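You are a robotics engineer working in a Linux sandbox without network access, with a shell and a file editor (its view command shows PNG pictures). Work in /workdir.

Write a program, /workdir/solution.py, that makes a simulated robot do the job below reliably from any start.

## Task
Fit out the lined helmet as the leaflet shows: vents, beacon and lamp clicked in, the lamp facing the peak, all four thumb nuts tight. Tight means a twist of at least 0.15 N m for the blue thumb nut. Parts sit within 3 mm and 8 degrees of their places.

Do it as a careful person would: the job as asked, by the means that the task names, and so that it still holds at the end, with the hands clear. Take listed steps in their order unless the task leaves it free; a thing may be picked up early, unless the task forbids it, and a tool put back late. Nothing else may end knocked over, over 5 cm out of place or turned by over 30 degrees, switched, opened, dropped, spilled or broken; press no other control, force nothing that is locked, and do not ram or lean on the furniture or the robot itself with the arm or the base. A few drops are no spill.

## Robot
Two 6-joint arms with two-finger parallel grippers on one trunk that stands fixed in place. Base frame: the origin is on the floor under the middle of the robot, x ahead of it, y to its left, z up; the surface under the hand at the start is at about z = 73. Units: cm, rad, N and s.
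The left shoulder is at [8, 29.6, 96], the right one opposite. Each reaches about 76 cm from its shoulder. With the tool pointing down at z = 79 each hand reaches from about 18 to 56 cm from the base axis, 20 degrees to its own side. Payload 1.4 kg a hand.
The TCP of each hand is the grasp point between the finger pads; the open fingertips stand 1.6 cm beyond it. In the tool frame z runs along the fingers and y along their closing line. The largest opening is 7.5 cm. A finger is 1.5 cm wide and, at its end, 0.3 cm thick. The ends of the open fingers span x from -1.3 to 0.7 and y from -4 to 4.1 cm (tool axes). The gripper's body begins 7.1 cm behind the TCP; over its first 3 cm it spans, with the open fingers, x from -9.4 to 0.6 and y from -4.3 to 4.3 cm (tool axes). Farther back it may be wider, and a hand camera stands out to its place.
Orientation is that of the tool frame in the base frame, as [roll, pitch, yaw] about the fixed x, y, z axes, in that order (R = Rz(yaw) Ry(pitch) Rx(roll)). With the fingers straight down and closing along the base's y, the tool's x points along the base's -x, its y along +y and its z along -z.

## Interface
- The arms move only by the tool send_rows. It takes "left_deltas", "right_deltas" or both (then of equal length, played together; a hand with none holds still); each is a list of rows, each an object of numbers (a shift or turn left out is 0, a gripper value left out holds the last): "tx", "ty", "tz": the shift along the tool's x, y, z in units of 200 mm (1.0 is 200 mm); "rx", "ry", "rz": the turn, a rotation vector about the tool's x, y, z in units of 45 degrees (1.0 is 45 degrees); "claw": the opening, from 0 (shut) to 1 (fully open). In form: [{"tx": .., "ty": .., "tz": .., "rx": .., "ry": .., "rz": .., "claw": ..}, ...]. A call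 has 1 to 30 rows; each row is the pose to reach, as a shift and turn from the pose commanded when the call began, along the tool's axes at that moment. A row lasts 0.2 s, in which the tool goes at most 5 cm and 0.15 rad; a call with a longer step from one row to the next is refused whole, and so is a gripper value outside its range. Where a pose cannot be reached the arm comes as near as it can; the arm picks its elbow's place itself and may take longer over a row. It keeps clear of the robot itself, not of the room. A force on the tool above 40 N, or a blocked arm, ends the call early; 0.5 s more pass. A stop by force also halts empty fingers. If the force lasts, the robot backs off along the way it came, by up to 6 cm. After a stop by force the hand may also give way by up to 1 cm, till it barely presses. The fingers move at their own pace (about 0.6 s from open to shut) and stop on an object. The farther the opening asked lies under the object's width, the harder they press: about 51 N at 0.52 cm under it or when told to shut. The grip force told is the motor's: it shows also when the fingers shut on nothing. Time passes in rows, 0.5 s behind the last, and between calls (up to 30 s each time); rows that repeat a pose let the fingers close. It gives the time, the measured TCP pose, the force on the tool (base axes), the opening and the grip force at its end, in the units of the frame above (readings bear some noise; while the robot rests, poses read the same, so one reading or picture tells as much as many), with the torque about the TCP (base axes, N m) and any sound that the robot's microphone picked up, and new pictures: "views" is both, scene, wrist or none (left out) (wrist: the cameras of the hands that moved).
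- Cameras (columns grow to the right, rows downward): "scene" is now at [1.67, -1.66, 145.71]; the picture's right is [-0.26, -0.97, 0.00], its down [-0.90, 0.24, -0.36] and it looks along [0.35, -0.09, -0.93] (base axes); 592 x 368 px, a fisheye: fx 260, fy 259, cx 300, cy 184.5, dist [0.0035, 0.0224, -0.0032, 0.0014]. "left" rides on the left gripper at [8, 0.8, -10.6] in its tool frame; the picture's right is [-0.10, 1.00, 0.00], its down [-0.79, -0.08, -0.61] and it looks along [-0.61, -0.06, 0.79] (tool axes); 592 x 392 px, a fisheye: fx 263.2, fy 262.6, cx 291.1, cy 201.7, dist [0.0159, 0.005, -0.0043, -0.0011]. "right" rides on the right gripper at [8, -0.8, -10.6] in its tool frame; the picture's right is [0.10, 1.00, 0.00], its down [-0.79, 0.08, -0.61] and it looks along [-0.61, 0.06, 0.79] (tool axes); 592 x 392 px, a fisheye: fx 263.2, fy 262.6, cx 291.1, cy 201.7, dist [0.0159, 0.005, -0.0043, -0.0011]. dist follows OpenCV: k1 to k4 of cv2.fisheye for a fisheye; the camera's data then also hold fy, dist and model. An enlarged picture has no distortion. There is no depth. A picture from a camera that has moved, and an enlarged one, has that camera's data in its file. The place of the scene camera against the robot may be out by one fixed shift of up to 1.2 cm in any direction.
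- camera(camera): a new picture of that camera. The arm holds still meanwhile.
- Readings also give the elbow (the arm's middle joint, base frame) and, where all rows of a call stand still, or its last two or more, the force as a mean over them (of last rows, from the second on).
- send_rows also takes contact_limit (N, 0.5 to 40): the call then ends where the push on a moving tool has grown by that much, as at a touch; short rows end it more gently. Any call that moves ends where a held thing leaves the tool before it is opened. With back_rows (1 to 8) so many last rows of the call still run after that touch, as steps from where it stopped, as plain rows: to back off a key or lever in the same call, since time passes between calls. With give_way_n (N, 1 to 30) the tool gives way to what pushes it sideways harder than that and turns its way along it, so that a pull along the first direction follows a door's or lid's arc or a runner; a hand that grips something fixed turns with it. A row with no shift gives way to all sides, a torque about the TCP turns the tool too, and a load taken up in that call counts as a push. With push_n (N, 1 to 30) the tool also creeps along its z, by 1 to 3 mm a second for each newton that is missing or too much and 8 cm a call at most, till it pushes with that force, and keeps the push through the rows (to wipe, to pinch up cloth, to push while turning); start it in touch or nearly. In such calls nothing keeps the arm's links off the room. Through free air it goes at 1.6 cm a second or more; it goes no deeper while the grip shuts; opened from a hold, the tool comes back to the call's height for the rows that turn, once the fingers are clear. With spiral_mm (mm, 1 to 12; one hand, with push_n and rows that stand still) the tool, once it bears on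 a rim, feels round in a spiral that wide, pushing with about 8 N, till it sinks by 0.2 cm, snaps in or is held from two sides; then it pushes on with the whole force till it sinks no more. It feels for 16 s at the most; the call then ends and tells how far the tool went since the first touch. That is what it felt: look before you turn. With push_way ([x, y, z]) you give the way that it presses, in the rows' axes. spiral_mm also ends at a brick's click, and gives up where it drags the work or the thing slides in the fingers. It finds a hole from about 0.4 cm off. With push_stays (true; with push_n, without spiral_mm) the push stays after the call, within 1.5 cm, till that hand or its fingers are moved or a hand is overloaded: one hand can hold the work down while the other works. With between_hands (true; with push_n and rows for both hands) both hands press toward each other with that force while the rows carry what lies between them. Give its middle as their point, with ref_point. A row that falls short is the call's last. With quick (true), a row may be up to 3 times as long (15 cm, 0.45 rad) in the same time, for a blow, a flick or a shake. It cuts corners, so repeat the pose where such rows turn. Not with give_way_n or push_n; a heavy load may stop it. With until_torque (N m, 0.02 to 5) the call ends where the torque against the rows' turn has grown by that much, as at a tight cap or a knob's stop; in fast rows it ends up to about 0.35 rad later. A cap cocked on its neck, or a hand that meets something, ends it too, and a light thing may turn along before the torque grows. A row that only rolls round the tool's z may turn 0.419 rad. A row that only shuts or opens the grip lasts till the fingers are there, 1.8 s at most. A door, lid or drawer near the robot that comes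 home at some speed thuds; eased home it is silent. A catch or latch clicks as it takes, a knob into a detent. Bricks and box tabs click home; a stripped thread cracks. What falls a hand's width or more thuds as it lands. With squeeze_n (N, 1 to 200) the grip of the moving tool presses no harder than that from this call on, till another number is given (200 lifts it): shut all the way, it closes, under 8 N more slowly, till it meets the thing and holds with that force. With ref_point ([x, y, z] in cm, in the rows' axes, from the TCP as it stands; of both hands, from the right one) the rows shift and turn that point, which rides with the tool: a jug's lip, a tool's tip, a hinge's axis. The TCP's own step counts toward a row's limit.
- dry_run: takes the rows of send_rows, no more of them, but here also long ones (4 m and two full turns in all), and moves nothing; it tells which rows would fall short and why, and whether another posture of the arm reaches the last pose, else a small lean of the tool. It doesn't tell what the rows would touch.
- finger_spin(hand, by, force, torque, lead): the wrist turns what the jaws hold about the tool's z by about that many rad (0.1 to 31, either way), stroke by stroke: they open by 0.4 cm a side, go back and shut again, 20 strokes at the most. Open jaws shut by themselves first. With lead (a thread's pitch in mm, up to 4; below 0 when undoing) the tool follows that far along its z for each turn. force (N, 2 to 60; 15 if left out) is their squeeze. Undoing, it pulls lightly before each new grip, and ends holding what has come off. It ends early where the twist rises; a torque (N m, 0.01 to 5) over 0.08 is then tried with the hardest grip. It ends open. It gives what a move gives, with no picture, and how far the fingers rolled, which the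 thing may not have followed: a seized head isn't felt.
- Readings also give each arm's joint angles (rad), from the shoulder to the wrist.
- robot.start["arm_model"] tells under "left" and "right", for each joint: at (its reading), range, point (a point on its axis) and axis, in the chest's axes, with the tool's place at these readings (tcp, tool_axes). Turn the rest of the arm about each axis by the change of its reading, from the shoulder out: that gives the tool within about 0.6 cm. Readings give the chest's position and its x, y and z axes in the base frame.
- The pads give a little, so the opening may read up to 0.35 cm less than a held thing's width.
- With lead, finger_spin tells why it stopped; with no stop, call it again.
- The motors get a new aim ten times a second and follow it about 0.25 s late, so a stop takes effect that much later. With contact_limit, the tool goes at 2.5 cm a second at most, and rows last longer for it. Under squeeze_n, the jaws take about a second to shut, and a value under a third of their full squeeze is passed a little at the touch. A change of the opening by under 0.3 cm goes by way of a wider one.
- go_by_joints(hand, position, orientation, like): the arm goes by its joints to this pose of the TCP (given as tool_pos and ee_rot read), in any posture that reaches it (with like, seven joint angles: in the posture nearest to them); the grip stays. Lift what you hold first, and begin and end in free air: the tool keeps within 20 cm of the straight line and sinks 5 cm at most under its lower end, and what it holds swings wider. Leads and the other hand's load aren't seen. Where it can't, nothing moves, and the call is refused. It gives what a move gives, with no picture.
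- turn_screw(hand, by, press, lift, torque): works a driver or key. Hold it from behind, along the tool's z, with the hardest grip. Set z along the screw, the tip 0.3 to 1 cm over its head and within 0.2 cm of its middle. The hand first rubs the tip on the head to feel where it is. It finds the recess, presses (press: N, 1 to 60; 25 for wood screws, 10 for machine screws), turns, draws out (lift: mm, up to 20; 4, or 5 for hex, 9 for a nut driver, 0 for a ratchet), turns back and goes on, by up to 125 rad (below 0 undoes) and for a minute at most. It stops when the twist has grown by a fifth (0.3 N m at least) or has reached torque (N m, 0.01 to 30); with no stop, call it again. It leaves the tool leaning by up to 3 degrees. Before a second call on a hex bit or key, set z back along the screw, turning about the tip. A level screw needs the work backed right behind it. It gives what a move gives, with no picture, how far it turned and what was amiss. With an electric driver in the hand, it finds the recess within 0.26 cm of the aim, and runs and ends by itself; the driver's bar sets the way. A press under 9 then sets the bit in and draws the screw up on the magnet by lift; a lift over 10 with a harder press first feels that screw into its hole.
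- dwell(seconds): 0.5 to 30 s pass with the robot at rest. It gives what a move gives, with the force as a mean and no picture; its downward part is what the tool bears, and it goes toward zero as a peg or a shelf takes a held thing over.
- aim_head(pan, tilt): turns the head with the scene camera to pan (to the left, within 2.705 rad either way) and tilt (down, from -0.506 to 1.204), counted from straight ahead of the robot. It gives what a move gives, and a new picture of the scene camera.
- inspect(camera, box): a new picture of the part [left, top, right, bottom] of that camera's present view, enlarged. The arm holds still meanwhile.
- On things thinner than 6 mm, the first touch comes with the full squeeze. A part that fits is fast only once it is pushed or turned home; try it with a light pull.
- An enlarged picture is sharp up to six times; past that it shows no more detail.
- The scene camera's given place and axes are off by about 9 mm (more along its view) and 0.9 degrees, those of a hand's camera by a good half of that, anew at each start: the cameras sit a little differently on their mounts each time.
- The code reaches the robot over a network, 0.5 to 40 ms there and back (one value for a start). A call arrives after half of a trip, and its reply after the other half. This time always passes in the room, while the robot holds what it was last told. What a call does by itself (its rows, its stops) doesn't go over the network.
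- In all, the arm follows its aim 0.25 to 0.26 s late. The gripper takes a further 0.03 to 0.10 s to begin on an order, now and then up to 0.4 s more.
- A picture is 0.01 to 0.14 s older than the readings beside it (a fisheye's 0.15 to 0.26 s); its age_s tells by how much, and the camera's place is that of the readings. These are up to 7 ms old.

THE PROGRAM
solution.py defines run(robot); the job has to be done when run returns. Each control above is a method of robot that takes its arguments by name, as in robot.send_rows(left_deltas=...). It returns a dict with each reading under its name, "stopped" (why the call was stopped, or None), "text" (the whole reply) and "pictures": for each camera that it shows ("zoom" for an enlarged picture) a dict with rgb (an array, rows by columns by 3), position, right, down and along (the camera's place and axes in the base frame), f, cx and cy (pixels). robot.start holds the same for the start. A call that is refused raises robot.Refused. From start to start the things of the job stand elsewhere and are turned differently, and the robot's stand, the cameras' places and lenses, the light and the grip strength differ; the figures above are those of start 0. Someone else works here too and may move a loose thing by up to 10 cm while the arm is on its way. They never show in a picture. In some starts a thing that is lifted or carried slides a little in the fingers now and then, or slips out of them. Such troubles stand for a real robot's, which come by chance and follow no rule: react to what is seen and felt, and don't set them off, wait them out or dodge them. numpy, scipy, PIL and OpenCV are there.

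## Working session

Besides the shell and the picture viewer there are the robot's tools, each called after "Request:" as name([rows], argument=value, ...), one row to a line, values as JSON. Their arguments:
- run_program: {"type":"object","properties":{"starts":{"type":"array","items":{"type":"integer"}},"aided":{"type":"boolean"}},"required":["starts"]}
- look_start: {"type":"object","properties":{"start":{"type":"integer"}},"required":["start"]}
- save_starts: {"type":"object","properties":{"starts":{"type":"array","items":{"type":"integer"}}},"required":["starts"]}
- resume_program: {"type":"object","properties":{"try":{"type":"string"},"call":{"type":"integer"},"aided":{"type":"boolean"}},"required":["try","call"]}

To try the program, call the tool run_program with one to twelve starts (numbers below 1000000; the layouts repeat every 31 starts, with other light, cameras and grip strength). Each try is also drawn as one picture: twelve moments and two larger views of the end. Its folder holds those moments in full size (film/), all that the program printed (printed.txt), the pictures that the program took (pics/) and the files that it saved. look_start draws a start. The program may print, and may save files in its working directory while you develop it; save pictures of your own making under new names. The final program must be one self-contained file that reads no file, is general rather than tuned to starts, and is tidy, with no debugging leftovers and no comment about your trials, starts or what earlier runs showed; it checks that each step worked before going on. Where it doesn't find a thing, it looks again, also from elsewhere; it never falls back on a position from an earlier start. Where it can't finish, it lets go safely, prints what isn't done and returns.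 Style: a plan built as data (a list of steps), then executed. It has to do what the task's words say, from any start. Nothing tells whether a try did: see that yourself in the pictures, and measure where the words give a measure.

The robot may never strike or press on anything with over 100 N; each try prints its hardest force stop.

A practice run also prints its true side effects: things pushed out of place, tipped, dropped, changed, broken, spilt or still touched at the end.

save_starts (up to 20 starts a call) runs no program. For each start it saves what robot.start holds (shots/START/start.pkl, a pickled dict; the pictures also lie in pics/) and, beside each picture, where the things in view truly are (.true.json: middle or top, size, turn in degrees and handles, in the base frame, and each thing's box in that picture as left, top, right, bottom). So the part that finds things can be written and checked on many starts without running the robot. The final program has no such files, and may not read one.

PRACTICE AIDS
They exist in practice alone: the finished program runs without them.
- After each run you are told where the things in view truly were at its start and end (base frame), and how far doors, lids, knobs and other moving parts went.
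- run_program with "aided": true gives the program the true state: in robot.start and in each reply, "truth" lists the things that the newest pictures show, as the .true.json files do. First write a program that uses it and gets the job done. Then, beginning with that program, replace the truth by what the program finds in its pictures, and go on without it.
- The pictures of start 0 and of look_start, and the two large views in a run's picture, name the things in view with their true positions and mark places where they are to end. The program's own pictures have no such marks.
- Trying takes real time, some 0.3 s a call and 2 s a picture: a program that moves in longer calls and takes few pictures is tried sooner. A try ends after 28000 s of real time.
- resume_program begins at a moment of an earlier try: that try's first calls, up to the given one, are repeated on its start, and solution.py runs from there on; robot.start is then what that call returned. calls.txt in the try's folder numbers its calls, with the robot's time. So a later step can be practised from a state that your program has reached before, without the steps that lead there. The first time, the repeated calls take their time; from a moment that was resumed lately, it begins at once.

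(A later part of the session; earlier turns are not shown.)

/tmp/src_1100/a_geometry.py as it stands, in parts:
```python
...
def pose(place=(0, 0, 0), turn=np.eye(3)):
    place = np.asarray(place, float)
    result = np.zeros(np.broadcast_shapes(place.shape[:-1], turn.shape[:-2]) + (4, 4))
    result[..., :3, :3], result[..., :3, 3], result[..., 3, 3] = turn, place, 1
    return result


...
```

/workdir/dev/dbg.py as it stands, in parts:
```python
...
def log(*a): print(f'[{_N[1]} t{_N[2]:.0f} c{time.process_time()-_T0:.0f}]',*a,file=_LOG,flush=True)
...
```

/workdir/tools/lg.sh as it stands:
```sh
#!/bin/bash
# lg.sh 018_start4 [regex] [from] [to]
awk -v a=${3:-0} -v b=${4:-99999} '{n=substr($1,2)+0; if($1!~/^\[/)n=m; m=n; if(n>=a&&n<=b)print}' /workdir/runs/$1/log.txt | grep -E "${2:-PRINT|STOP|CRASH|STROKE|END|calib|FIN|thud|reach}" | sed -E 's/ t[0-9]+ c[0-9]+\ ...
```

Request:
run_program(starts=[16,17,18,19,20,190,192,194,197,198,199,200])

```text
start 16: the program ran to its end; ended at 1741 s after 1140 calls; force stops 0; side effects: none; picture: runs/026_start16/film.png
truly, at the start (base frame, cm): lamp rail middle [54.5, -17.0, 74.6], turned 176.0 degrees; helmet peak middle [51.9, -36.9, 75.7], turned -158.0 degrees; vent plug middle [27.9, 12.9, 73.9], turned -95.0 degrees; vent plug middle [45.5, 17.3, 75.1], turned -106.0 degrees; vent plug middle [36.6, 21.5, 75.1], turned -31.0 degrees; vent plug middle [27.9, 20.1, 73.9], turned 57.0 degrees; red beacon middle [62.1, 22.5, 74.7], turned -139.0 degrees; blue thumb nut middle [39.7, -39.2, 74.9], turned -66.0 degrees; blue thumb nut middle [32.2, -21.4, 74.9], turned 87.0 degrees; blue thumb nut middle [27.6, -40.8, 73.7], turned -95.0 degrees; blue thumb nut middle [32.5, -38.7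, 74.9], turned -166.0 degrees; helmet lamp middle [42.7, 41.5, 74.9], turned 82.0 degrees; lined helmet middle [47.5, 0.0, 81.9], turned -90.0 degrees; helmet kit board middle [45.0, -2.0, 74.4], turned -90.0 degrees
truly, at the end (base frame, cm): lamp rail middle [47.4, 0.1, 88.2], turned -96.0 degrees; helmet peak middle [46.1, -12.5, 87.5], turned -96.0 degrees; vent plug middle [41.9, -2.1, 87.3], turned -145.0 degrees; vent plug middle [42.6, 3.8, 87.4], turned 114.0 degrees; vent plug middle [52.9, 2.8, 87.4], turned -84.0 degrees; vent plug middle [52.3, -3.2, 87.3], turned 19.0 degrees; red beacon middle [48.4, 9.5, 88.1], turned -107.0 degrees; blue thumb nut middle [50.3, -9.2, 87.9], turned -18.0 degrees; blue thumb nut middle [47.8, 4.3, 89.4], turned 24.0 degrees; blue thumb nut middle [47.0, -4.1, 89.4], turned -47.0 degrees; blue thumb nut middle [42.7, -8.4, 87.9], turned 37.0 degrees; helmet lamp middle [47.4, 0.0, 89.8], turned -96.0 degrees

start 17: the program ran to its end; ended at 1684 s after 1097 calls; force stops 0; side effects: none; picture: runs/026_start17/film.png
truly, at the start (base frame, cm): lamp rail middle [41.4, -53.5, 73.4], turned -64.0 degrees; helmet peak middle [52.5, -33.2, 75.7], turned -90.0 degrees; vent plug middle [34.8, 21.8, 75.1], turned 37.0 degrees; vent plug middle [38.7, 32.8, 73.9], turned 90.0 degrees; vent plug middle [34.3, 16.7, 75.1], turned -79.0 degrees; vent plug middle [36.1, 26.9, 75.1], turned 176.0 degrees; red beacon middle [54.3, 13.5, 75.9], turned -25.0 degrees; blue thumb nut middle [41.6, -39.2, 74.9], turned 157.0 degrees; blue thumb nut middle [28.6, -22.8, 74.1], turned 89.0 degrees; blue thumb nut middle [55.5, -25.1, 74.9], turned 51.0 degrees; blue thumb nut middle [52.2, -41.7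, 74.9], turned 51.0 degrees; helmet lamp middle [44.9, 30.1, 76.1], turned 55.0 degrees; lined helmet middle [47.5, -5.0, 81.9], turned -90.0 degrees; helmet kit board middle [45.0, -7.0, 74.4], turned -90.0 degrees
truly, at the end (base frame, cm): lamp rail middle [47.3, -5.1, 88.2], turned 89.0 degrees; helmet peak middle [47.1, -17.8, 87.5], turned -91.0 degrees; vent plug middle [42.1, -7.8, 87.3], turned -28.0 degrees; vent plug middle [52.6, -2.1, 87.3], turned -27.0 degrees; vent plug middle [52.5, -8.1, 87.4], turned -100.0 degrees; vent plug middle [42.2, -1.8, 87.4], turned 95.0 degrees; red beacon middle [47.6, 4.2, 88.1], turned -30.0 degrees; blue thumb nut middle [43.3, -14.1, 87.9], turned 171.0 degrees; blue thumb nut middle [47.3, -9.4, 89.4], turned -106.0 degrees; blue thumb nut middle [47.5, -1.0, 89.4], turned 12.0 degrees; blue thumb nut middle [50.9, -14.2, 87.9], turned 57.0 degrees; helmet lamp middle [47.3, -5.3, 89.8], turned -91.0 degrees; lined helmet middle [47.4, -5.2, 81.9], turned -91.0 degrees

start 18: the program ran to its end; ended at 1629 s after 1067 calls; force stops 0; side effects: none; picture: runs/026_start18/film.png
truly, at the start (base frame, cm): lamp rail middle [27.7, -53.0, 73.4], turned 1.0 degrees; helmet peak middle [38.4, -33.6, 75.7], turned 5.0 degrees; vent plug middle [56.9, 12.3, 74.1], turned 118.0 degrees; vent plug middle [59.5, 18.3, 73.9], turned 77.0 degrees; vent plug middle [26.8, -4.5, 75.1], turned -118.0 degrees; vent plug middle [39.5, 16.9, 75.1], turned -14.0 degrees; red beacon middle [26.6, 18.1, 75.9], turned 12.0 degrees; blue thumb nut middle [27.2, -28.1, 74.9], turned -70.0 degrees; blue thumb nut middle [22.3, -45.5, 73.7], turned 149.0 degrees; blue thumb nut middle [41.0, -47.9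, 74.9], turned 77.0 degrees; blue thumb nut middle [30.1, -42.6, 74.9], turned 40.0 degrees; helmet lamp middle [29.8, 25.2, 76.1], turned 171.0 degrees; lined helmet middle [42.5, -10.0, 81.9], turned -90.0 degrees; helmet kit board middle [40.0, -12.0, 74.4], turned -90.0 degrees
truly, at the end (base frame, cm): lamp rail middle [42.3, -10.2, 88.2], turned 89.0 degrees; helmet peak middle [42.0, -22.8, 87.5], turned -92.0 degrees; vent plug middle [37.2, -6.8, 87.3], turned -110.0 degrees; vent plug middle [47.6, -7.1, 87.3], turned 14.0 degrees; vent plug middle [47.5, -13.1, 87.3], turned -166.0 degrees; vent plug middle [37.1, -12.8, 87.3], turned -73.0 degrees; red beacon middle [42.6, -0.7, 88.1], turned 92.0 degrees; blue thumb nut middle [42.4, -5.9, 89.4], turned -116.0 degrees; blue thumb nut middle [38.3, -19.0, 87.9], turned -11.0 degrees; blue thumb nut middle [42.2, -14.3, 89.4], turned 132.0 degrees; blue thumb nut middle [45.9, -19.2, 87.9], turned -33.0 degrees; helmet lamp middle [42.3, -10.3, 89.8], turned -92.0 degrees; lined helmet middle [42.3, -10.1, 81.9], turned -92.0 degrees; helmet kit board middle [40.0, -12.0, 74.4], turned -90.0 degrees

start 19: the program ran to its end; ended at 1970 s after 1313 calls; force stops 0; side effects: none; picture: runs/026_start19/film.png
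truly, at the start (base frame, cm): lamp rail middle [34.7, -21.0, 74.6], turned 83.0 degrees; helmet peak middle [47.5, -18.2, 75.7], turned -90.0 degrees; vent plug middle [23.6, 26.1, 73.9], turned 105.0 degrees; vent plug middle [32.6, 48.3, 73.9], turned 106.0 degrees; vent plug middle [41.2, 29.3, 75.1], turned 168.0 degrees; vent plug middle [57.3, 29.1, 73.9], turned 112.0 degrees; red beacon middle [58.1, 44.5, 74.4], turned -100.0 degrees; blue thumb nut middle [25.6, -18.2, 74.9], turned 155.0 degrees; blue thumb nut middle [33.9, -34.5, 73.7], turned 113.0 degrees; blue thumb nut middle [44.1, -26.8, 74.9], turned 39.0 degrees; blue thumb nut middle [49.2, -7.4, 74.9], turned 97.0 degrees; helmet lamp middle [26.1, 38.2, 76.1], turned -154.0 degrees; lined helmet middle [42.5, 10.0, 81.9], turned -90.0 degrees; helmet kit board middle [40.0, 8.0, 74.4], turned -90.0 degrees
truly, at the end (base frame, cm): lamp rail middle [42.1, 10.6, 88.2], turned 83.0 degrees; helmet peak middle [40.7, -2.0, 87.5], turned -97.0 degrees; vent plug middle [36.6, 8.4, 87.4], turned -26.0 degrees; vent plug middle [37.3, 14.3, 87.3], turned -113.0 degrees; vent plug middle [47.7, 13.1, 87.3], turned 113.0 degrees; vent plug middle [47.0, 7.1, 87.4], turned 59.0 degrees; red beacon middle [43.2, 19.9, 88.1], turned -124.0 degrees; blue thumb nut middle [41.6, 6.4, 89.4], turned 122.0 degrees; blue thumb nut middle [44.8, 1.1, 87.9], turned 132.0 degrees; blue thumb nut middle [37.3, 2.0, 87.9], turned 10.0 degrees; blue thumb nut middle [42.6, 14.7, 89.4], turned -26.0 degrees; helmet lamp middle [42.1, 10.4, 89.8], turned -97.0 degrees; lined helmet middle [42.1, 10.5, 81.9], turned -97.0 degrees; helmet kit board middle [40.0, 8.0, 74.4], turned -90.0 degrees

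start 20: the program ran to its end; ended at 2087 s after 1427 calls; force stops 0; side effects: none; picture: runs/026_start20/film.png
truly, at the start (base frame, cm): lamp rail middle [43.9, -31.5, 74.6], turned 2.0 degrees; helmet peak middle [57.8, -32.9, 75.7], turned 179.0 degrees; vent plug middle [44.0, 29.7, 75.3], turned -132.0 degrees; vent plug middle [38.5, 11.3, 75.1], turned 177.0 degrees; vent plug middle [40.5, 17.7, 75.1], turned -174.0 degrees; red beacon middle [35.3, 17.3, 75.9], turned -76.0 degrees; blue thumb nut middle [33.0, -45.0, 73.7], turned -146.0 degrees; blue thumb nut middle [37.4, -18.6, 74.9], turned 1.0 degrees; blue thumb nut middle [38.6, -48.1, 73.7], turned -85.0 degrees; blue thumb nut middle [46.7, -48.2, 73.7], turned -43.0 degrees; helmet lamp middle [50.8, 30.1, 76.2], turned 127.0 degrees; lined helmet middle [52.5, -5.0, 81.9], turned -90.0 degrees; helmet kit board middle [50.0, -7.0, 74.4], turned -90.0 degrees
truly, at the end (base frame, cm): lamp rail middle [52.6, -5.6, 88.2], turned -92.0 degrees; helmet peak middle [52.2, -18.3, 87.5], turned -92.0 degrees; vent plug middle [58.0, -2.6, 87.4], turned 51.0 degrees; vent plug middle [47.3, -8.2, 87.4], turned 99.0 degrees; vent plug middle [57.7, -8.6, 87.4], turned 161.0 degrees; vent plug middle [47.6, -2.2, 87.3], turned 90.0 degrees; red beacon middle [53.0, 3.8, 88.1], turned 14.0 degrees; blue thumb nut middle [48.5, -14.4, 87.9], turned 123.0 degrees; blue thumb nut middle [52.8, -1.4, 89.4], turned -116.0 degrees; blue thumb nut middle [52.5, -9.8, 89.4], turned -142.0 degrees; blue thumb nut middle [56.1, -14.8, 87.9], turned 44.0 degrees; helmet lamp middle [52.6, -5.7, 89.8], turned -93.0 degrees

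start 190: the program ran to its end; ended at 1645 s after 1141 calls; force stops 0; side effects: none; picture: runs/026_start190/film.png
truly, at the start (base frame, cm): lamp rail middle [28.5, -14.4, 74.3], turned 71.0 degrees; helmet peak middle [39.3, -19.7, 75.7], turned -6.0 degrees; vent plug middle [46.1, 42.6, 73.9], turned -53.0 degrees; vent plug middle [32.4, 11.3, 75.1], turned -4.0 degrees; vent plug middle [38.8, 40.7, 75.1], turned -163.0 degrees; vent plug middle [30.7, 29.0, 75.1], turned -91.0 degrees; red beacon middle [40.6, 21.5, 75.9], turned -7.0 degrees; blue thumb nut middle [45.7, -33.7, 74.9], turned -89.0 degrees; blue thumb nut middle [41.5, -36.3, 73.7], turned -28.0 degrees; blue thumb nut middle [34.1, -5.7, 74.9], turned 8.0 degrees; blue thumb nut middle [33.1, -40.2, 73.7], turned -175.0 degrees; helmet lamp middle [32.8, 21.2, 76.1], turned -46.0 degrees; lined helmet middle [47.5, 5.0, 81.9], turned -90.0 degrees; helmet kit board middle [45.0, 3.0, 74.4], turned -90.0 degrees
truly, at the end (base frame, cm): lamp rail middle [47.5, 4.4, 88.2], turned 89.0 degrees; helmet peak middle [47.4, -8.3, 87.5], turned -91.0 degrees; vent plug middle [42.4, 7.7, 87.4], turned 123.0 degrees; vent plug middle [52.7, 1.5, 87.3], turned -73.0 degrees; vent plug middle [52.8, 7.5, 87.3], turned -136.0 degrees; vent plug middle [42.3, 1.7, 87.4], turned 155.0 degrees; red beacon middle [47.7, 13.8, 88.1], turned -16.0 degrees; blue thumb nut middle [47.5, 0.2, 89.4], turned -103.0 degrees; blue thumb nut middle [43.6, -4.5, 87.9], turned -146.0 degrees; blue thumb nut middle [47.7, 8.6, 89.4], turned -57.0 degrees; blue thumb nut middle [51.2, -4.7, 87.9], turned -176.0 degrees; helmet lamp middle [47.5, 4.3, 89.8], turned -91.0 degrees

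start 192: the program ran to its end; ended at 1686 s after 1108 calls; force stops 0; side effects: none; picture: runs/026_start192/film.png
truly, at the start (base frame, cm): lamp rail middle [44.4, -31.2, 74.6], turned -121.0 degrees; helmet peak middle [30.4, -50.3, 74.5], turned 52.0 degrees; vent plug middle [39.2, 26.4, 75.3], turned 69.0 degrees; vent plug middle [53.0, 30.9, 75.1], turned 133.0 degrees; vent plug middle [31.5, 25.6, 75.3], turned -129.0 degrees; vent plug middle [25.2, -5.6, 75.1], turned -59.0 degrees; red beacon middle [58.5, 17.4, 74.7], turned -113.0 degrees; blue thumb nut middle [41.7, -40.2, 74.9], turned -7.0 degrees; blue thumb nut middle [30.1, -27.0, 74.9], turned 113.0 degrees; blue thumb nut middle [36.9, -28.1, 74.9], turned -86.0 degrees; blue thumb nut middle [24.0, -22.2, 74.0], turned -128.0 degrees; helmet lamp middle [29.9, 33.6, 74.9], turned -57.0 degrees; lined helmet middle [42.5, -5.0, 81.9], turned -90.0 degrees; helmet kit board middle [40.0, -7.0, 74.4], turned -90.0 degrees
truly, at the end (base frame, cm): lamp rail middle [42.3, -5.1, 88.2], turned -92.0 degrees; helmet peak middle [41.8, -17.7, 87.5], turned -92.0 degrees; vent plug middle [37.0, -7.6, 87.5], turned -25.0 degrees; vent plug middle [47.6, -2.1, 87.5], turned 14.0 degrees; vent plug middle [37.2, -1.7, 87.4], turned -21.0 degrees; vent plug middle [47.4, -8.0, 87.4], turned -99.0 degrees; red beacon middle [42.7, 4.3, 88.1], turned -119.0 degrees; blue thumb nut middle [45.8, -14.2, 87.9], turned 38.0 degrees; blue thumb nut middle [38.2, -13.9, 87.9], turned 19.0 degrees; blue thumb nut middle [42.1, -9.2, 89.4], turned -134.0 degrees; blue thumb nut middle [42.5, -0.9, 89.4], turned 107.0 degrees; helmet lamp middle [42.3, -5.2, 89.8], turned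 -92.0 degrees; lined helmet middle [42.3, -5.1, 81.9], turned -92.0 degrees

start 194: the program ran to its end; ended at 1694 s after 1134 calls; force stops 0; side effects: none; picture: runs/026_start194/film.png
truly, at the start (base frame, cm): lamp rail middle [45.7, -44.3, 74.6], turned 31.0 degrees; helmet peak middle [47.5, -33.2, 75.7], turned -90.0 degrees; vent plug middle [30.6, 24.0, 75.1], turned -66.0 degrees; vent plug middle [26.9, 5.1, 75.1], turned 71.0 degrees; vent plug middle [44.9, 30.0, 75.1], turned 39.0 degrees; vent plug middle [58.4, 26.6, 73.9], turned 107.0 degrees; red beacon middle [31.4, 13.9, 75.9], turned -85.0 degrees; blue thumb nut middle [27.5, -11.9, 74.9], turned -179.0 degrees; blue thumb nut middle [24.9, -47.1, 74.1], turned 176.0 degrees; blue thumb nut middle [30.9, -51.1, 73.7], turned -45.0 degrees; blue thumb nut middle [28.9, -46.5, 74.1], turned -3.0 degrees; helmet lamp middle [44.0, 11.8, 76.1], turned -171.0 degrees; lined helmet middle [42.5, -5.0, 81.9], turned -90.0 degrees; helmet kit board middle [40.0, -7.0, 74.4], turned -90.0 degrees
truly, at the end (base frame, cm): lamp rail middle [42.5, -5.0, 88.2], turned 85.0 degrees; helmet peak middle [41.4, -17.6, 87.5], turned -95.0 degrees; vent plug middle [37.6, -1.4, 87.3], turned -147.0 degrees; vent plug middle [47.4, -8.2, 87.4], turned -78.0 degrees; vent plug middle [47.9, -2.3, 87.3], turned 88.0 degrees; vent plug middle [37.0, -7.3, 87.4], turned 0.0 degrees; red beacon middle [43.2, 4.4, 88.1], turned 44.0 degrees; blue thumb nut middle [42.8, -0.8, 89.4], turned 94.0 degrees; blue thumb nut middle [45.5, -14.3, 87.9], turned -90.0 degrees; blue thumb nut middle [42.1, -9.2, 89.4], turned -146.0 degrees; blue thumb nut middle [37.9, -13.6, 87.9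], turned 33.0 degrees; helmet lamp middle [42.4, -5.1, 89.8], turned -95.0 degrees; lined helmet middle [42.5, -5.0, 81.9], turned -95.0 degrees

start 197: the program ran to its end; ended at 1865 s after 1244 calls; force stops 0; side effects: none; picture: runs/026_start197/film.png
truly, at the start (base frame, cm): lamp rail middle [44.0, -40.9, 74.5], turned -60.0 degrees; helmet peak middle [56.7, -35.9, 75.7], turned -13.0 degrees; vent plug middle [45.2, 39.6, 73.9], turned 107.0 degrees; vent plug middle [69.6, 33.4, 74.3], turned 81.0 degrees; vent plug middle [49.0, 23.5, 75.1], turned 150.0 degrees; red beacon middle [51.3, 38.9, 74.7], turned 89.0 degrees; blue thumb nut middle [43.8, -17.6, 74.9], turned 176.0 degrees; blue thumb nut middle [64.7, -21.9, 74.9], turned -15.0 degrees; blue thumb nut middle [36.5, -18.0, 74.9], turned 86.0 degrees; blue thumb nut middle [38.8, -11.9, 74.9], turned 134.0 degrees; helmet lamp middle [39.9, 23.5, 76.1], turned 74.0 degrees; lined helmet middle [52.5, 0.0, 81.9], turned -90.0 degrees; helmet kit board middle [50.0, -2.0, 74.4], turned -90.0 degrees
truly, at the end (base frame, cm): lamp rail middle [52.4, -0.4, 88.2], turned -90.0 degrees; helmet peak middle [52.4, -13.1, 87.5], turned -90.0 degrees; vent plug middle [57.6, -3.2, 87.4], turned 55.0 degrees; vent plug middle [47.2, 2.8, 87.4], turned -158.0 degrees; vent plug middle [47.2, -3.2, 87.4], turned -109.0 degrees; vent plug middle [57.6, 2.8, 87.4], turned 117.0 degrees; red beacon middle [52.4, 9.0, 88.1], turned 154.0 degrees; blue thumb nut middle [48.6, -9.4, 87.9], turned 152.0 degrees; blue thumb nut middle [52.4, 3.8, 89.4], turned -39.0 degrees; blue thumb nut middle [52.4, -4.6, 89.4], turned -26.0 degrees; blue thumb nut middle [56.2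, -9.4, 87.9], turned 5.0 degrees; helmet lamp middle [52.4, -0.6, 89.8], turned -90.0 degrees

start 198: the program ran to its end; ended at 1712 s after 1140 calls; force stops 0; side effects: none; picture: runs/026_start198/film.png
truly, at the start (base frame, cm): lamp rail middle [32.0, -39.0, 74.6], turned -90.0 degrees; helmet peak middle [42.9, -37.1, 75.7], turned -167.0 degrees; vent plug middle [52.1, 20.7, 73.9], turned 177.0 degrees; vent plug middle [21.1, 10.0, 75.1], turned 95.0 degrees; vent plug middle [52.0, 0.6, 73.9], turned -28.0 degrees; red beacon middle [65.8, 14.2, 74.7], turned -33.0 degrees; blue thumb nut middle [17.7, -41.7, 73.7], turned 100.0 degrees; blue thumb nut middle [36.0, -49.1, 74.9], turned -87.0 degrees; blue thumb nut middle [19.4, -53.2, 73.7], turned 156.0 degrees; blue thumb nut middle [21.1, -26.8, 74.9], turned 13.0 degrees; helmet lamp middle [20.4, 15.1, 76.1], turned -69.0 degrees; lined helmet middle [37.5, -10.0, 81.9], turned -90.0 degrees; helmet kit board middle [35.0, -12.0, 74.4], turned -90.0 degrees; helmet leaflet middle [65.9, -35.6, 86.3], turned -87.0 degrees
truly, at the end (base frame, cm): lamp rail middle [37.1, -10.0, 88.2], turned 89.0 degrees; helmet peak middle [36.9, -22.6, 87.5], turned -91.0 degrees; vent plug middle [32.0, -6.6, 87.4], turned 100.0 degrees; vent plug middle [42.4, -6.8, 87.4], turned -96.0 degrees; vent plug middle [31.9, -12.6, 87.4], turned 65.0 degrees; vent plug middle [42.3, -12.8, 87.3], turned -51.0 degrees; red beacon middle [37.3, -0.5, 88.2], turned 3.0 degrees; blue thumb nut middle [33.2, -18.9, 87.9], turned -27.0 degrees; blue thumb nut middle [37.1, -14.1, 89.4], turned -180.0 degrees; blue thumb nut middle [40.8, -19.0, 87.9], turned 137.0 degrees; blue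 thumb nut middle [37.2, -5.7, 89.4], turned 138.0 degrees; helmet lamp middle [37.1, -10.1, 89.8], turned -91.0 degrees; lined helmet middle [37.2, -9.9, 81.9], turned -91.0 degrees; helmet kit board middle [35.0, -12.0, 74.4], turned -90.0 degrees

start 199: the program ran to its end; ended at 3401 s after 1699 calls; force stops 0; side effects: fit nut1 on the floor; picture: runs/026_start199/film.png
truly, at the start (base frame, cm): lamp rail middle [25.7, -29.4, 74.6], turned 42.0 degrees; helmet peak middle [43.5, -10.4, 75.7], turned -93.0 degrees; vent plug middle [24.2, 34.0, 75.1], turned 102.0 degrees; vent plug middle [22.3, 38.8, 75.1], turned 167.0 degrees; vent plug middle [45.2, 27.6, 75.1], turned 94.0 degrees; vent plug middle [36.6, 30.1, 75.1], turned 88.0 degrees; red beacon middle [21.3, 45.2, 75.9], turned 167.0 degrees; blue thumb nut middle [17.2, 3.4, 73.7], turned -92.0 degrees; blue thumb nut middle [16.7, -28.4, 73.7], turned -92.0 degrees; blue thumb nut middle [21.2, -17.5, 74.9], turned -178.0 degrees; blue thumb nut middle [36.6, -32.2, 73.7], turned -54.0 degrees; helmet lamp middle [53.0, 42.3, 74.9], turned -86.0 degrees; lined helmet middle [37.5, 10.0, 81.9], turned -90.0 degrees; helmet kit board middle [35.0, 8.0, 74.4], turned -90.0 degrees; helmet leaflet middle [72.7, -16.2, 86.3], turned -106.0 degrees
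truly, at the end (base frame, cm): lamp rail middle [37.5, 9.9, 88.2], turned 90.0 degrees; helmet peak middle [37.5, -2.8, 87.2], turned -90.0 degrees; vent plug middle [32.3, 7.2, 87.4], turned -63.0 degrees; vent plug middle [32.3, 13.2, 87.4], turned 144.0 degrees; vent plug middle [42.7, 7.2, 87.3], turned 7.0 degrees; vent plug middle [42.7, 13.2, 87.4], turned 109.0 degrees; red beacon middle [37.5, 19.4, 88.1], turned -154.0 degrees; blue thumb nut middle [16.5, -2.3, 73.7], turned -90.0 degrees; blue thumb nut middle [18.6, -23.9, 0.7], turned 24.0 degrees; blue thumb nut middle [21.2, -17.5, 74.9], turned -179.0 degrees; blue thumb nut middle [36.6, -32.2, 73.7], turned -54.0 degrees; helmet lamp middle [37.5, 9.8, 89.8], turned -90.0 degrees; lined helmet middle [37.5, 10.0, 81.9], turned -90.0 degrees; helmet kit board middle [35.0, 8.0, 74.4], turned -90.0 degrees
NOT DONE screw the rail's rear thumb nut tight
NOT DONE screw the rail's front thumb nut tight
NOT DONE screw the peak's far thumb nut tight
NOT DONE screw the peak's near thumb nut tight

start 200: the program ran to its end; ended at 2280 s after 1519 calls; force stops 0; side effects: none; picture: runs/026_start200/film.png
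truly, at the start (base frame, cm): lamp rail middle [38.7, -44.1, 74.3], turned 112.0 degrees; helmet peak middle [62.5, -38.2, 75.7], turned -90.0 degrees; vent plug middle [69.4, 20.4, 75.1], turned 171.0 degrees; vent plug middle [55.0, 13.3, 75.5], turned -91.0 degrees; vent plug middle [74.3, -0.9, 73.9], turned 177.0 degrees; vent plug middle [50.4, 8.4, 75.1], turned 27.0 degrees; red beacon middle [53.8, 24.6, 75.9], turned -132.0 degrees; blue thumb nut middle [46.5, -39.1, 74.9], turned -8.0 degrees; blue thumb nut middle [48.5, -47.6, 74.9], turned 108.0 degrees; blue thumb nut middle [42.2, -23.5, 74.9], turned 110.0 degrees; blue thumb nut middle [60.9, -46.5, 74.9], turned -152.0 degrees; helmet lamp middle [36.5, -7.1, 74.7], turned -87.0 degrees; lined helmet middle [57.5, -10.0, 81.9], turned -90.0 degrees; helmet kit board middle [55.0, -12.0, 74.4], turned -90.0 degrees
truly, at the end (base frame, cm): lamp rail middle [57.3, -9.8, 88.2], turned -93.0 degrees; helmet peak middle [64.2, -37.2, 75.7], turned -89.0 degrees; vent plug middle [51.9, -12.2, 87.4], turned 126.0 degrees; vent plug middle [62.6, -6.9, 87.4], turned -4.0 degrees; vent plug middle [52.2, -6.3, 87.4], turned -161.0 degrees; vent plug middle [62.3, -12.9, 87.4], turned -5.0 degrees; red beacon middle [111.0, 12.0, 74.4], turned 59.0 degrees; blue thumb nut middle [46.5, -39.1, 74.9], turned -8.0 degrees; blue thumb nut middle [57.0, -14.0, 89.4], turned 137.0 degrees; blue thumb nut middle [57.5, -5.6, 89.4], turned 116.0 degrees; blue thumb nut middle [60.9, -46.5, 74.9], turned -152.0 degrees; helmet lamp middle [57.3, -9.9, 89.8], turned -93.0 degrees
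NOT DONE click in the beacon
NOT DONE lay the peak on its studs
```

```bash
cd /workdir; cat > tools/sum.sh <<'E'
for d in runs/$1_*; do echo "== ${d#runs/} snaps $(grep -c "heard: snap" $d/log.txt) "; grep -E "PRINT|REPRESS|STOP|CRASH|pop|thud|slid|slip" $d/log.txt | sed -E 's/ t[0-9]+ c[0-9]+//; s/; the commanded pose.*//' | cut -c1-150 | awk '{k=$0; sub(/^\[[0-9]+\]/,"",k); if(k!=p) print; p=k}' | head -${2:-12}; done
E
sh tools/sum.sh 026
```

```text
== 026_start16 snaps 6 
== 026_start17 snaps 6 
== 026_start18 snaps 6 
== 026_start19 snaps 6 
[277] PRINT click in the beacon: out of the left arm's reach
[500] PRINT click in the beacon: the beacon does not go into its seat
== 026_start190 snaps 6 
== 026_start192 snaps 6 
== 026_start194 snaps 6 
== 026_start197 snaps 6 
[401] STOP stopped in row 9 (right hand): the held thing left the tool
[401] PRINT lay the rail on its studs: the right arm was stopped: stopped in row 9 (right hand): the held thing left the tool
== 026_start198 snaps 6 
[1115] REPRESS
== 026_start199 snaps 6 
[264] TEXT ['heard: thud']
[567] PRINT screw the rail's rear thumb nut tight: no hand can take the thumb nut
[720] PRINT NOT DONE screw the rail's rear thumb nut tight
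[770] PRINT screw the rail's front thumb nut tight: no hand can take the thumb nut
[1152] PRINT NOT DONE screw the rail's front thumb nut tight
[1263] PRINT screw the peak's far thumb nut tight: no hand can take the thumb nut
[1431] PRINT NOT DONE screw the peak's far thumb nut tight
[1485] PRINT screw the peak's near thumb nut tight: no hand can take the thumb nut
[1647] PRINT NOT DONE screw the peak's near thumb nut tight
== 026_start20 snaps 6 
[109] PRINT bring every part within reach: the rail is not where it was
== 026_start200 snaps 5 
[303] PRINT click in the far rear vent: the fingers missed the vent
[794] PRINT click in the beacon: the helmet is not made out from the hand
[801] TEXT ['heard: thud']
[812] PRINT click in the beacon: no hand can take the beacon
[824] PRINT NOT DONE click in the beacon
[1329] PRINT lay the peak on its studs: the peak is not made out in the fingers
[1362] PRINT lay the peak on its studs: the fingers missed the peak
[1406] PRINT NOT DONE lay the peak on its studs
[1456] PRINT click in the lamp, facing the peak: out of the right arm's reach
```

```bash
cd /workdir && W=200 tools/lg.sh 026_start199 'SHOV|locate nut|TEXT|PLAN|STEP' 100 330 | sed -E "s/\[\('l', False\), \('r', False\)\]/bare/; s/tilt 0 yaw -?[0-9]+ //" | cut -c1-150 | head -90
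```

```text
[107] STEP bring every part within reach
[122] SHOVE? nut [-21.17 -38.58 .74] tilt 1 yaw 7 bare [5. -8.66 1.75] [1.6 2.77 2.05] right [-0. -.9 0.] z [-.77 -.01 -.64] cost 4.9
[122] SHOVE? nut [-21.17 -38.58 .74] tilt 1 yaw 7 [('l', True)] [5. -8.66 1.75] [1.6 2.77 2.05] left [-0. -1.5 0.] z [-.28 -.43 -.86] cost 6.2
[122] SHOVE? nut [-21.17 -38.58 .74] tilt 1 yaw 7 [('l', True)] [5. -8.66 1.75] [1.6 2.77 2.05] left [-0. -5. 0.] z [-.36 -.58 -.73] cost 4.1
[122] SHOVE? nut [-21.17 -38.58 .74] tilt 1 yaw 7 [('r', True)] [5. -8.66 1.75] [1.6 2.77 2.05] cost inf
[122] SHOVE? nut [-21.17 -38.58 .74] tilt 1 yaw 7 [('r', True)] [5. -8.66 1.75] [1.6 2.77 2.05] cost inf
[122] SHOVE? nut [-21.17 -38.58 .74] tilt 1 yaw 7 bare [5. -8.66 1.75] [1.6 2.77 2.05] right [-0. -.9 0.] z [-.76 -.01 -.64] cost 4.9
[130] SHOVING [-.17 -.09 .06 -0. .2 -.14] F [.9 -.8 1.9] s130
[131] SHOVING [-.09 .07 .02 -.01 .06 -.07] F [.6 .5 -.4] s131
[138] SHOVE? nut [-20.96 -39.29 .75] bare [5. -8.66 1.71] [1.73 1. 2.78] right [-0. -3. 0.] z [-.77 .01 -.64] cost 2.5
[145] SHOVING [-.29 -.03 .1 .04 .15 -.1] F [.8 -.3 .5] s145
[146] SHOVING [-.42 .03 .27 -.18 .96 -.28] F [-.6 1.3 1.3] s146
[153] SHOVE? nut [-20.95 -42. .75] bare [2.4 -4.16 1.08] [6.06 -3.5 1.29] right [-0. -3. 0.] z [-.78 .02 -.63] cost 2.3
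[160] SHOVING [-.35 .03 .07 -.2 .69 -.04] F [-.2 -.3 1.4] s160
[161] SHOVING [-.25 .08 .09 -.01 .5 -.16] F [.3 .3 -.8] s161
[168] SHOVE? nut [-20.94 -44.79 .75] bare [2.77 -1.6 .88] [1.6 -2.77 .91] right [-0. -3. 0.] z [-.78 -.02 -.63] cost 2.5
[175] SHOVING [-.13 .06 .07 -.1 .23 .08] F [-.3 -.7 1.2] s175
[176] SHOVING [.17 .05 -.06 .02 -.17 -.09] F [-.1 1.8 -.7] s176
[183] SHOVE? nut [-20.82 -47.57 .75] bare [2. 0. .71] [1.73 -1. .71] right [-0. -3. 0.] z [-.79 .05 -.61] cost 2.2
[190] SHOVING [-.17 .03 .04 -.03 .2 -.34] F [.3 .6 1.1] s190
[191] SHOVING [-.13 .03 -.02 .26 .32 0.] F [-.1 .6 -.2] s191
[198] SHOVE? nut [-20.97 -50.34 .76] bare [2. 0. .7] [1.73 1. .73] right [-0. -.9 0.] z [-.75 -.01 -.67] cost 3.8
[205] SHOVING [-.14 .07 .1 .05 .44 .04] F [0. -.1 1.1] s205
[206] SHOVING [.11 -.04 -.12 .02 -.18 -.06] F [-1.9 1.5 1.7] s206
[213] SHOVE? nut [-21.11 -51.13 .76] bare [2. 0. .7] [1.73 1. .75] cost inf
[213] SHOVE? nut [-21.11 -51.13 .76] bare [2. 0. .7] [1.73 1. .75] cost inf
[213] SHOVE? nut [-21.11 -51.13 .76] [('l', True)] [2. 0. .7] [1.73 1. .75] left [-0. -1.5 0.] z [-.33 -.78 -.54] cost 6.5
[213] SHOVE? nut [-21.11 -51.13 .76] [('l', True)] [2. 0. .7] [1.73 1. .75] left [-0. -1.5 0.] z [-.32 -.81 -.49] cost 5.8
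[213] SHOVE? nut [-21.11 -51.13 .76] [('r', True)] [2. 0. .7] [1.73 1. .75] cost inf
[213] SHOVE? nut [-21.11 -51.13 .76] [('r', True)] [2. 0. .7] [1.73 1. .75] cost inf
[213] PLAN rail [-11.93 -39.5 1.65] right w3.2 cost 19.2 pitch -0->-0 REST rail [-5. -32.5 1.65] tilt 0 yaw -60
[213] PLAN rail [-11.93 -39.5 1.65] right w3.2 cost 19.2 pitch -0->-0 REST rail [-5. -32.5 1.65] tilt 0 yaw -60
[234] PLAN rail [-5. -32.5 1.65] left w3.2 cost 14.7 pitch 45->180 seat rail [-2.44 0. 4.27] tilt 135 yaw 180
[247] SHOVE? nut [-21.11 -51.13 .76] [('l', True)] [2. 0. .7] [1.73 1. .75] left [-0. -5. 0.] z [-.34 -.85 -.4] cost 4.4
[252] SHOVE? nut [-20.88 -51.35 .85] [('l', True)] [1.73 1. .47] [2. 0. .47] left [-0. -4.8 0.] z [-.33 -.86 -.38] cost 3.9
[256] SHOVE? nut [-21.28 -51.58 .81] [('l', True)] [2. 0. .59] [1.73 1. .65] left [-0. -4.8 0.] z [-.32 -.86 -.39] cost 4.7
[263] SHOVING [-.02 .14 -.32 .45 .18 .14] F [-1. 4.1 1.7] s263
[264] TEXT ['heard: thud']
[264] SHOVING [.05 .06 -.17 .4 -.17 .12] F [-1.5 5.1 .8] s264
[265] TEXT ['heard: thud']
[288] SHOVE? nut [-20.37 -6.72 .76] bare [-0. -10. 2.37] [1. -1.73 3.34] cost inf
[288] SHOVE? nut [-20.37 -6.72 .76] [('l', True)] [-0. -10. 2.37] [1. -1.73 3.34] left [-0. -1.5 0.] z [-.17 .34 -.92] cost 6.0
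[288] SHOVE? nut [-20.37 -6.72 .76] [('l', True)] [-0. -10. 2.37] [1. -1.73 3.34] left [-0. -5. 0.] z [-.01 -.03 -1.] cost 3.4
[288] SHOVE? nut [-20.37 -6.72 .76] [('r', True)] [-0. -10. 2.37] [1. -1.73 3.34] right [-0. -5. 0.] z [-.59 .74 -.33] cost 3.3
[288] SHOVE? nut [-20.37 -6.72 .76] [('r', True)] [-0. -10. 2.37] [1. -1.73 3.34] right [-0. -5. 0.] z [-.59 .73 -.34] cost 3.0
[288] PLAN rail [-4.96 -32.63 1.68] tilt 1 yaw -60 right w3.2 cost 9.8 pitch 35->-180 seat rail [-2.97 0. 3.79] tilt 145 yaw 180
[288] PLAN rail [-4.96 -32.63 1.68] tilt 1 yaw -60 right w3.2 cost 9.8 pitch 35->-180 seat rail [-2.97 0. 3.79] tilt 145 yaw 180
[301] SHOVE? nut [-20.37 -6.72 .76] [('r', True)] [-0. -10. 2.37] [1. -1.73 3.34] right [-0. -5. 0.] z [-.58 .73 -.35] cost 3.3
[316] STEP click in the far front vent
[316] PLAN vent [7.69 17.59 2.16] left w2.6 cost .1 pitch 10->10 seat vent [5.2 -2.8 14.4] tilt 0 yaw -90
```

```bash
cd /workdir && W=200 tools/lg.sh 026_start199 'SHOV|locate|vantage|TEXT|PLAN|STEP|PRINT' 301 760 | awk '/STEP click/{skip=1} /STEP screw/{skip=0} !skip' | grep -v "locate rail" | sed -E "s/\[\('l', False\), \('r', False\)\]/bare/; s/tilt 0 yaw -?[0-9]+ //" | cut -c1-140 | grep -v "True.*cost inf" | head -60
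```

```text
[301] SHOVE? nut [-20.37 -6.72 .76] [('r', True)] [-0. -10. 2.37] [1. -1.73 3.34] right [-0. -5. 0.] z [-.58 .73 -.35] cost 3.3
[302] vantage NONE
[305] locate nut [-22.31 -6.65 1.65] sup .00 n0 o83
[518] STEP screw the rail's rear nut tight
[533] locate nut [-20.21 -6.66 1.] tilt 2 yaw -3 sup .81 n95 o171
[554] locate nut [-7.52 -61.52 1.38] tilt 90 yaw -178 sup .50 n63 o172
[555] locate nut [-1.55 -60.77 1.78] tilt 90 yaw -165 sup .45 n65 o173
[567] PLAN none nut [-20.31 -6.65 .77] tilt 2 yaw -3
[567] SHOVE? nut [-20.31 -6.65 .77] tilt 2 yaw -3 bare [-0. -10. 1.96] [1.6 -2.77 4.23] cost inf
[567] SHOVE? nut [-20.31 -6.65 .77] tilt 2 yaw -3 bare [-0. -10. 1.96] [1.6 -2.77 4.23] cost inf
[567] PRINT screw the rail's rear nut tight: no hand can take the nut
[585] locate nut [-16.27 -27.64 2.13] sup .71 n107 o176
[608] locate nut [-1.17 -41.65 1.41] sup .30 n86 o177
[609] locate nut [-4.99 -59.2 1.66] tilt 90 yaw 179 sup .30 n71 o178
[610] locate nut [-2.12 -53.75 2.67] tilt 90 yaw -176 sup .60 n78 o179
[611] locate nut [4.3 -61.16 1.29] tilt 90 yaw -38 sup .56 n73 o180
[611] PLAN none nut [-20.31 -6.65 .77] tilt 2 yaw -3
[611] SHOVE? nut [-20.31 -6.65 .77] tilt 2 yaw -3 bare [-0. -10. 1.96] [1.6 -2.77 4.23] cost inf
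[611] SHOVE? nut [-20.31 -6.65 .77] tilt 2 yaw -3 bare [-0. -10. 1.96] [1.6 -2.77 4.23] cost inf
[611] PRINT screw the rail's rear nut tight: no hand can take the nut
[651] locate nut [-1.14 -41.85 .96] tilt 1 yaw 7 sup .96 n75 o183
[664] PLAN none nut [-20.31 -6.65 .77] tilt 2 yaw -3
[664] SHOVE? nut [-20.31 -6.65 .77] tilt 2 yaw -3 bare [-0. -10. 1.96] [1.6 -2.77 4.23] cost inf
[664] SHOVE? nut [-20.31 -6.65 .77] tilt 2 yaw -3 bare [-0. -10. 1.96] [1.6 -2.77 4.23] cost inf
[664] PRINT screw the rail's rear nut tight: no hand can take the nut
[682] locate nut [-16.64 -27.74 2.04] sup .89 n140 o186
[704] locate nut [-.07 -44.65 .46] sup .30 n93 o187
[705] locate nut [-.82 -61.82 1.07] tilt 90 yaw -80 sup .55 n70 o188
[706] locate nut [-6.48 -58.19 1.85] tilt 90 yaw 177 sup .53 n68 o189
[720] PLAN none nut [-20.31 -6.65 .77] tilt 2 yaw -3
[720] SHOVE? nut [-20.31 -6.65 .77] tilt 2 yaw -3 bare [-0. -10. 1.96] [1.6 -2.77 4.23] cost inf
[720] SHOVE? nut [-20.31 -6.65 .77] tilt 2 yaw -3 bare [-0. -10. 1.96] [1.6 -2.77 4.23] cost inf
[720] PRINT screw the rail's rear nut tight: no hand can take the nut
[720] PRINT NOT DONE screw the rail's rear nut tight
[720] STEP clear the hands
[724] STEP screw the rail's front nut tight
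[756] locate nut [-1.21 -41.73 1.] tilt 1 yaw 21 sup .94 n67 o191
```

```bash
cd /workdir && W=200 tools/lg.sh 026_start200 'SHOV|locate|TEXT|PLAN|STEP|PRINT|BEAR' 240 830 | sed -E "s/\[\('l', False\), \('r', False\)\]/bare/" | cut -c1-140 | grep -v "True.*cost inf" | head -90
```

```text
[276] TEXT ['heard: snap']
[277] BEAR [.11 .03 -.62] got [-.05 .12 -.61 .25 -.35 -.07] pitch 37 True
[282] STEP click in the far rear vent
[282] PLAN vent [11.89 30.48 2.16] tilt 0 yaw -164 left w2.6 cost 10.2 pitch 45->45 REST vent [-15. -2.5 2.16] tilt 0 yaw -165
[282] PLAN vent [-2.85 23.31 2.73] tilt 90 yaw 89 left w2.6 cost 13.1 pitch 20->56 REST vent [-10. -15. 2.34] tilt 54 yaw -30
[282] PLAN vent [15.08 29.54 .98] tilt 0 yaw 170 left w2.6 cost 11.6 pitch 45->45 REST vent [-15. -2.5 2.16] tilt 0 yaw -165
[286] locate vent [11.85 30.14 2.05] tilt 0 yaw 148 sup .91 n131 o82
[303] PRINT click in the far rear vent: the fingers missed the vent
[339] locate vent [-.69 22.59 1.74] tilt 54 yaw -55 sup .85 n19 o92
[344] locate peak [4.97 -28.33 2.92] tilt 2 yaw -90 sup .37 n93 o93
[345] locate peak [.77 -28.55 4.93] tilt 3 yaw -112 sup .31 n127 o94
[350] locate peak [16.17 -43.72 2.79] tilt 29 yaw -14 sup .09 n21 o95
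[351] locate peak [18.41 -37.56 .78] tilt 26 yaw -134 sup .30 n44 o96
[352] locate peak [23.48 -38.83 1.58] tilt 0 yaw 112 sup .07 n14 o97
[353] locate peak [25.88 -33.68 1.3] tilt 0 yaw 93 sup .12 n20 o98
[353] PLAN vent [-2.85 23.31 2.73] tilt 90 yaw 89 left w2.6 cost 13.2 pitch 20->56 REST vent [-10. -15. 2.34] tilt 54 yaw -30
[353] PLAN vent [15.08 29.54 .98] tilt 0 yaw 170 left w2.6 cost 11.6 pitch 50->50 REST vent [-15. -2.5 2.16] tilt 0 yaw -150
[356] locate vent [15.79 29.6 1.04] tilt 91 yaw -1 sup .55 n144 o99
[362] locate peak [4.87 -28.09 2.84] tilt 1 yaw -90 sup .83 n150 o101
[380] locate vent [-2.44 23.47 2.45] tilt 90 yaw 5 sup .98 n28 o102
[381] locate vent [-2.43 23.46 2.46] tilt 90 yaw -5 sup .87 n28 o103
[402] PLAN vent [-2.85 23.31 2.73] tilt 90 yaw 89 left w2.6 cost 13.2 pitch 20->56 REST vent [-10. -15. 2.34] tilt 54 yaw -30
[405] locate vent [-2.62 23.15 2.47] tilt 90 yaw 97 sup .98 n66 o104
[434] locate vent [15.3 29.61 .81] tilt 1 yaw 3 sup .81 n94 o115
[448] locate vent [9. 29.32 3.4] tilt 12 yaw 10 sup .46 n104 o116
[449] locate vent [12.97 30.05 2.11] tilt 8 yaw -14 sup .72 n99 o117
[469] PLAN vent [-10. -15. 2.34] tilt 54 yaw -30 right w2.6 cost 7.4 pitch -13->40 seat vent [5.2 3.2 14.4] tilt 0 yaw 0
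[473] locate vent [-10.64 -15.15 2.4] tilt 55 yaw -30 sup .98 n155 o118
[482] PRINT click in the far rear vent: the fingers missed the vent
[492] locate vent [-11.24 -14.92 1.88] tilt 53 yaw -76 sup .95 n67 o123
[510] locate vent [12.88 30.33 2.25] tilt 8 yaw 12 sup .60 n92 o125
[511] locate vent [-11.1 -15.81 2.35] tilt 0 yaw 4 sup .38 n74 o126
[512] locate vent [13.77 29.77 2.04] tilt 8 yaw 4 sup .68 n74 o127
[513] locate vent [13.05 30.22 2.2] tilt 8 yaw 6 sup .71 n89 o128
[514] locate vent [13.36 30.02 2.12] tilt 9 yaw 5 sup .77 n37 o129
[515] locate nut [-15.09 -12.1 1.71] tilt 1 yaw 1 sup .84 n47 o130
[524] locate vent [-11.59 -14.95 2.5] tilt 54 yaw -63 sup .98 n114 o131
[525] locate nut [-10.96 -29.49 1.94] tilt 0 yaw 1 sup .92 n83 o132
[537] PLAN vent [-11.51 -15.03 2.34] tilt 54 yaw -63 right w2.6 cost 6.6 pitch -14->40 seat vent [5.2 3.2 14.4] tilt 0 yaw 30
[541] locate vent [-11.78 -14.87 2.39] tilt 54 yaw -62 sup .98 n155 o133
[571] TEXT ['heard: snap']
[572] BEAR [.05 .01 -.59] got [-.02 .08 -.41 .23 -.28 .01] pitch 39 True
[577] STEP click in the near front vent
[583] locate vent [13.69 30.49 1.13] tilt 8 yaw 6 sup .87 n86 o153
[583] PLAN vent [15.15 29.56 .97] tilt 1 yaw 3 left w2.6 cost 5.9 pitch 49->50 REST vent [-15. -2.5 2.16] tilt 0 yaw 30
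[583] PLAN vent [13.63 30.47 1.19] tilt 8 yaw 6 left w2.6 cost 7.0 pitch 54->60 REST vent [-15. -2.5 2.16] tilt 0 yaw 45
[586] locate vent [12.94 30. 1.94] tilt 15 yaw 13 sup .66 n125 o154
[586] PLAN vent [12.7 30.14 2.06] tilt 15 yaw 4 left w2.6 cost 7.8 pitch 45->60 REST vent [-15. -2.5 2.16] tilt 0 yaw 0
[586] PLAN none vent [13.63 30.47 1.19] tilt 8 yaw 6
[590] locate vent [13.06 30.08 2.09] tilt 9 yaw 19 sup .78 n137 o155
[590] PLAN vent [13.08 30.09 2.08] tilt 9 yaw 4 left w2.6 cost 7.0 pitch 53->60 REST vent [-15. -2.5 2.16] tilt 0 yaw 45
[590] PLAN none vent [13.63 30.47 1.19] tilt 8 yaw 6
[593] locate vent [12.74 30.32 2.07] tilt 9 yaw 4 sup .85 n131 o156
[615] PLAN vent [-15. -2.5 2.16] tilt 0 yaw 45 right w2.6 cost .9 pitch 25->25 seat vent [-5.2 -2.8 14.4] tilt 0 yaw -30
[619] locate vent [-15.26 -2.51 2.18] tilt 0 yaw -10 sup .99 n172 o163
[646] TEXT ['heard: snap']
[647] BEAR [.04 -.02 -.6] got [-.03 .09 -.53 .2 -.47 .12] pitch 26 True
[652] STEP click in the near rear vent
[652] PLAN vent [13.63 30.47 1.19] tilt 8 yaw 6 left w2.6 cost 7.0 pitch 54->60 REST vent [-15. -2.5 2.16] tilt 0 yaw 45
[656] locate vent [15.31 29.66 1.01] tilt 1 yaw 1 sup .94 n137 o177
[656] PLAN vent [15.4 29.59 .97] tilt 0 yaw 6 left w2.6 cost 6.2 pitch 50->50 REST vent [-15. -2.5 2.16] tilt 0 yaw 45
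[659] locate vent [15.29 29.47 .92] tilt 1 yaw -4 sup .96 n150 o178
[681] PLAN vent [-15. -2.5 2.16] tilt 0 yaw 45 right w2.6 cost .9 pitch 25->25 seat vent [-5.2 3.2 14.4] tilt 0 yaw 45
[685] locate vent [-15.46 -2.43 2.23] tilt 0 yaw 11 sup .99 n175 o185
[711] TEXT ['heard: snap']
[712] BEAR [-.02 .02 -.6] got [-.04 -0. -.67 .24 -.4 .03] pitch 25 True
[717] STEP click in the beacon
[717] PLAN beacon [-3.7 34.59 2.92] tilt 3 yaw 1 left w2.8 cost 3.6 pitch -38->-40 seat beacon [0. 9.4 15.14] tilt 0 yaw -0
[721] locate beacon [-3.71 34.6 2.77] tilt 1 yaw -4 sup .86 n88 o198
[794] PRINT click in the beacon: the helmet is not made out from the hand
[801] TEXT ['heard: thud']
[812] locate beacon [53.28 21.9 1.49] tilt 88 yaw -99 sup .86 n38 o237
[812] PLAN none beacon [53.36 21.91 1.43] tilt 88 yaw -99
[812] SHOVE? beacon [53.36 21.91 1.43] tilt 88 yaw -99 bare cost inf
[812] SHOVE? beacon [53.36 21.91 1.43] tilt 88 yaw -99 bare cost inf
[812] PRINT click in the beacon: no hand can take the beacon
[818] PLAN none beacon [53.36 21.91 1.43] tilt 88 yaw -99
[818] SHOVE? beacon [53.36 21.91 1.43] tilt 88 yaw -99 bare cost inf
[818] SHOVE? beacon [53.36 21.91 1.43] tilt 88 yaw -99 bare cost inf
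[818] PRINT click in the beacon: no hand can take the beacon
[824] PLAN none beacon [53.36 21.91 1.43] tilt 88 yaw -99
[824] SHOVE? beacon [53.36 21.91 1.43] tilt 88 yaw -99 bare cost inf
[824] SHOVE? beacon [53.36 21.91 1.43] tilt 88 yaw -99 bare cost inf
[824] PRINT click in the beacon: no hand can take the beacon
[824] PRINT NOT DONE click in the beacon
[824] STEP clear the hands
[826] STEP lay the rail on its studs
[826] PLAN rail [-12.39 14.41 1.71] tilt 1 yaw -89 right w3.2 cost 12.5 pitch 26->25 REST rail [-5. -32.5 1.65] tilt 0 yaw 90
[830] locate rail [-12.33 14.95 1.7] tilt 0 yaw 91 sup .86 n98 o240
```

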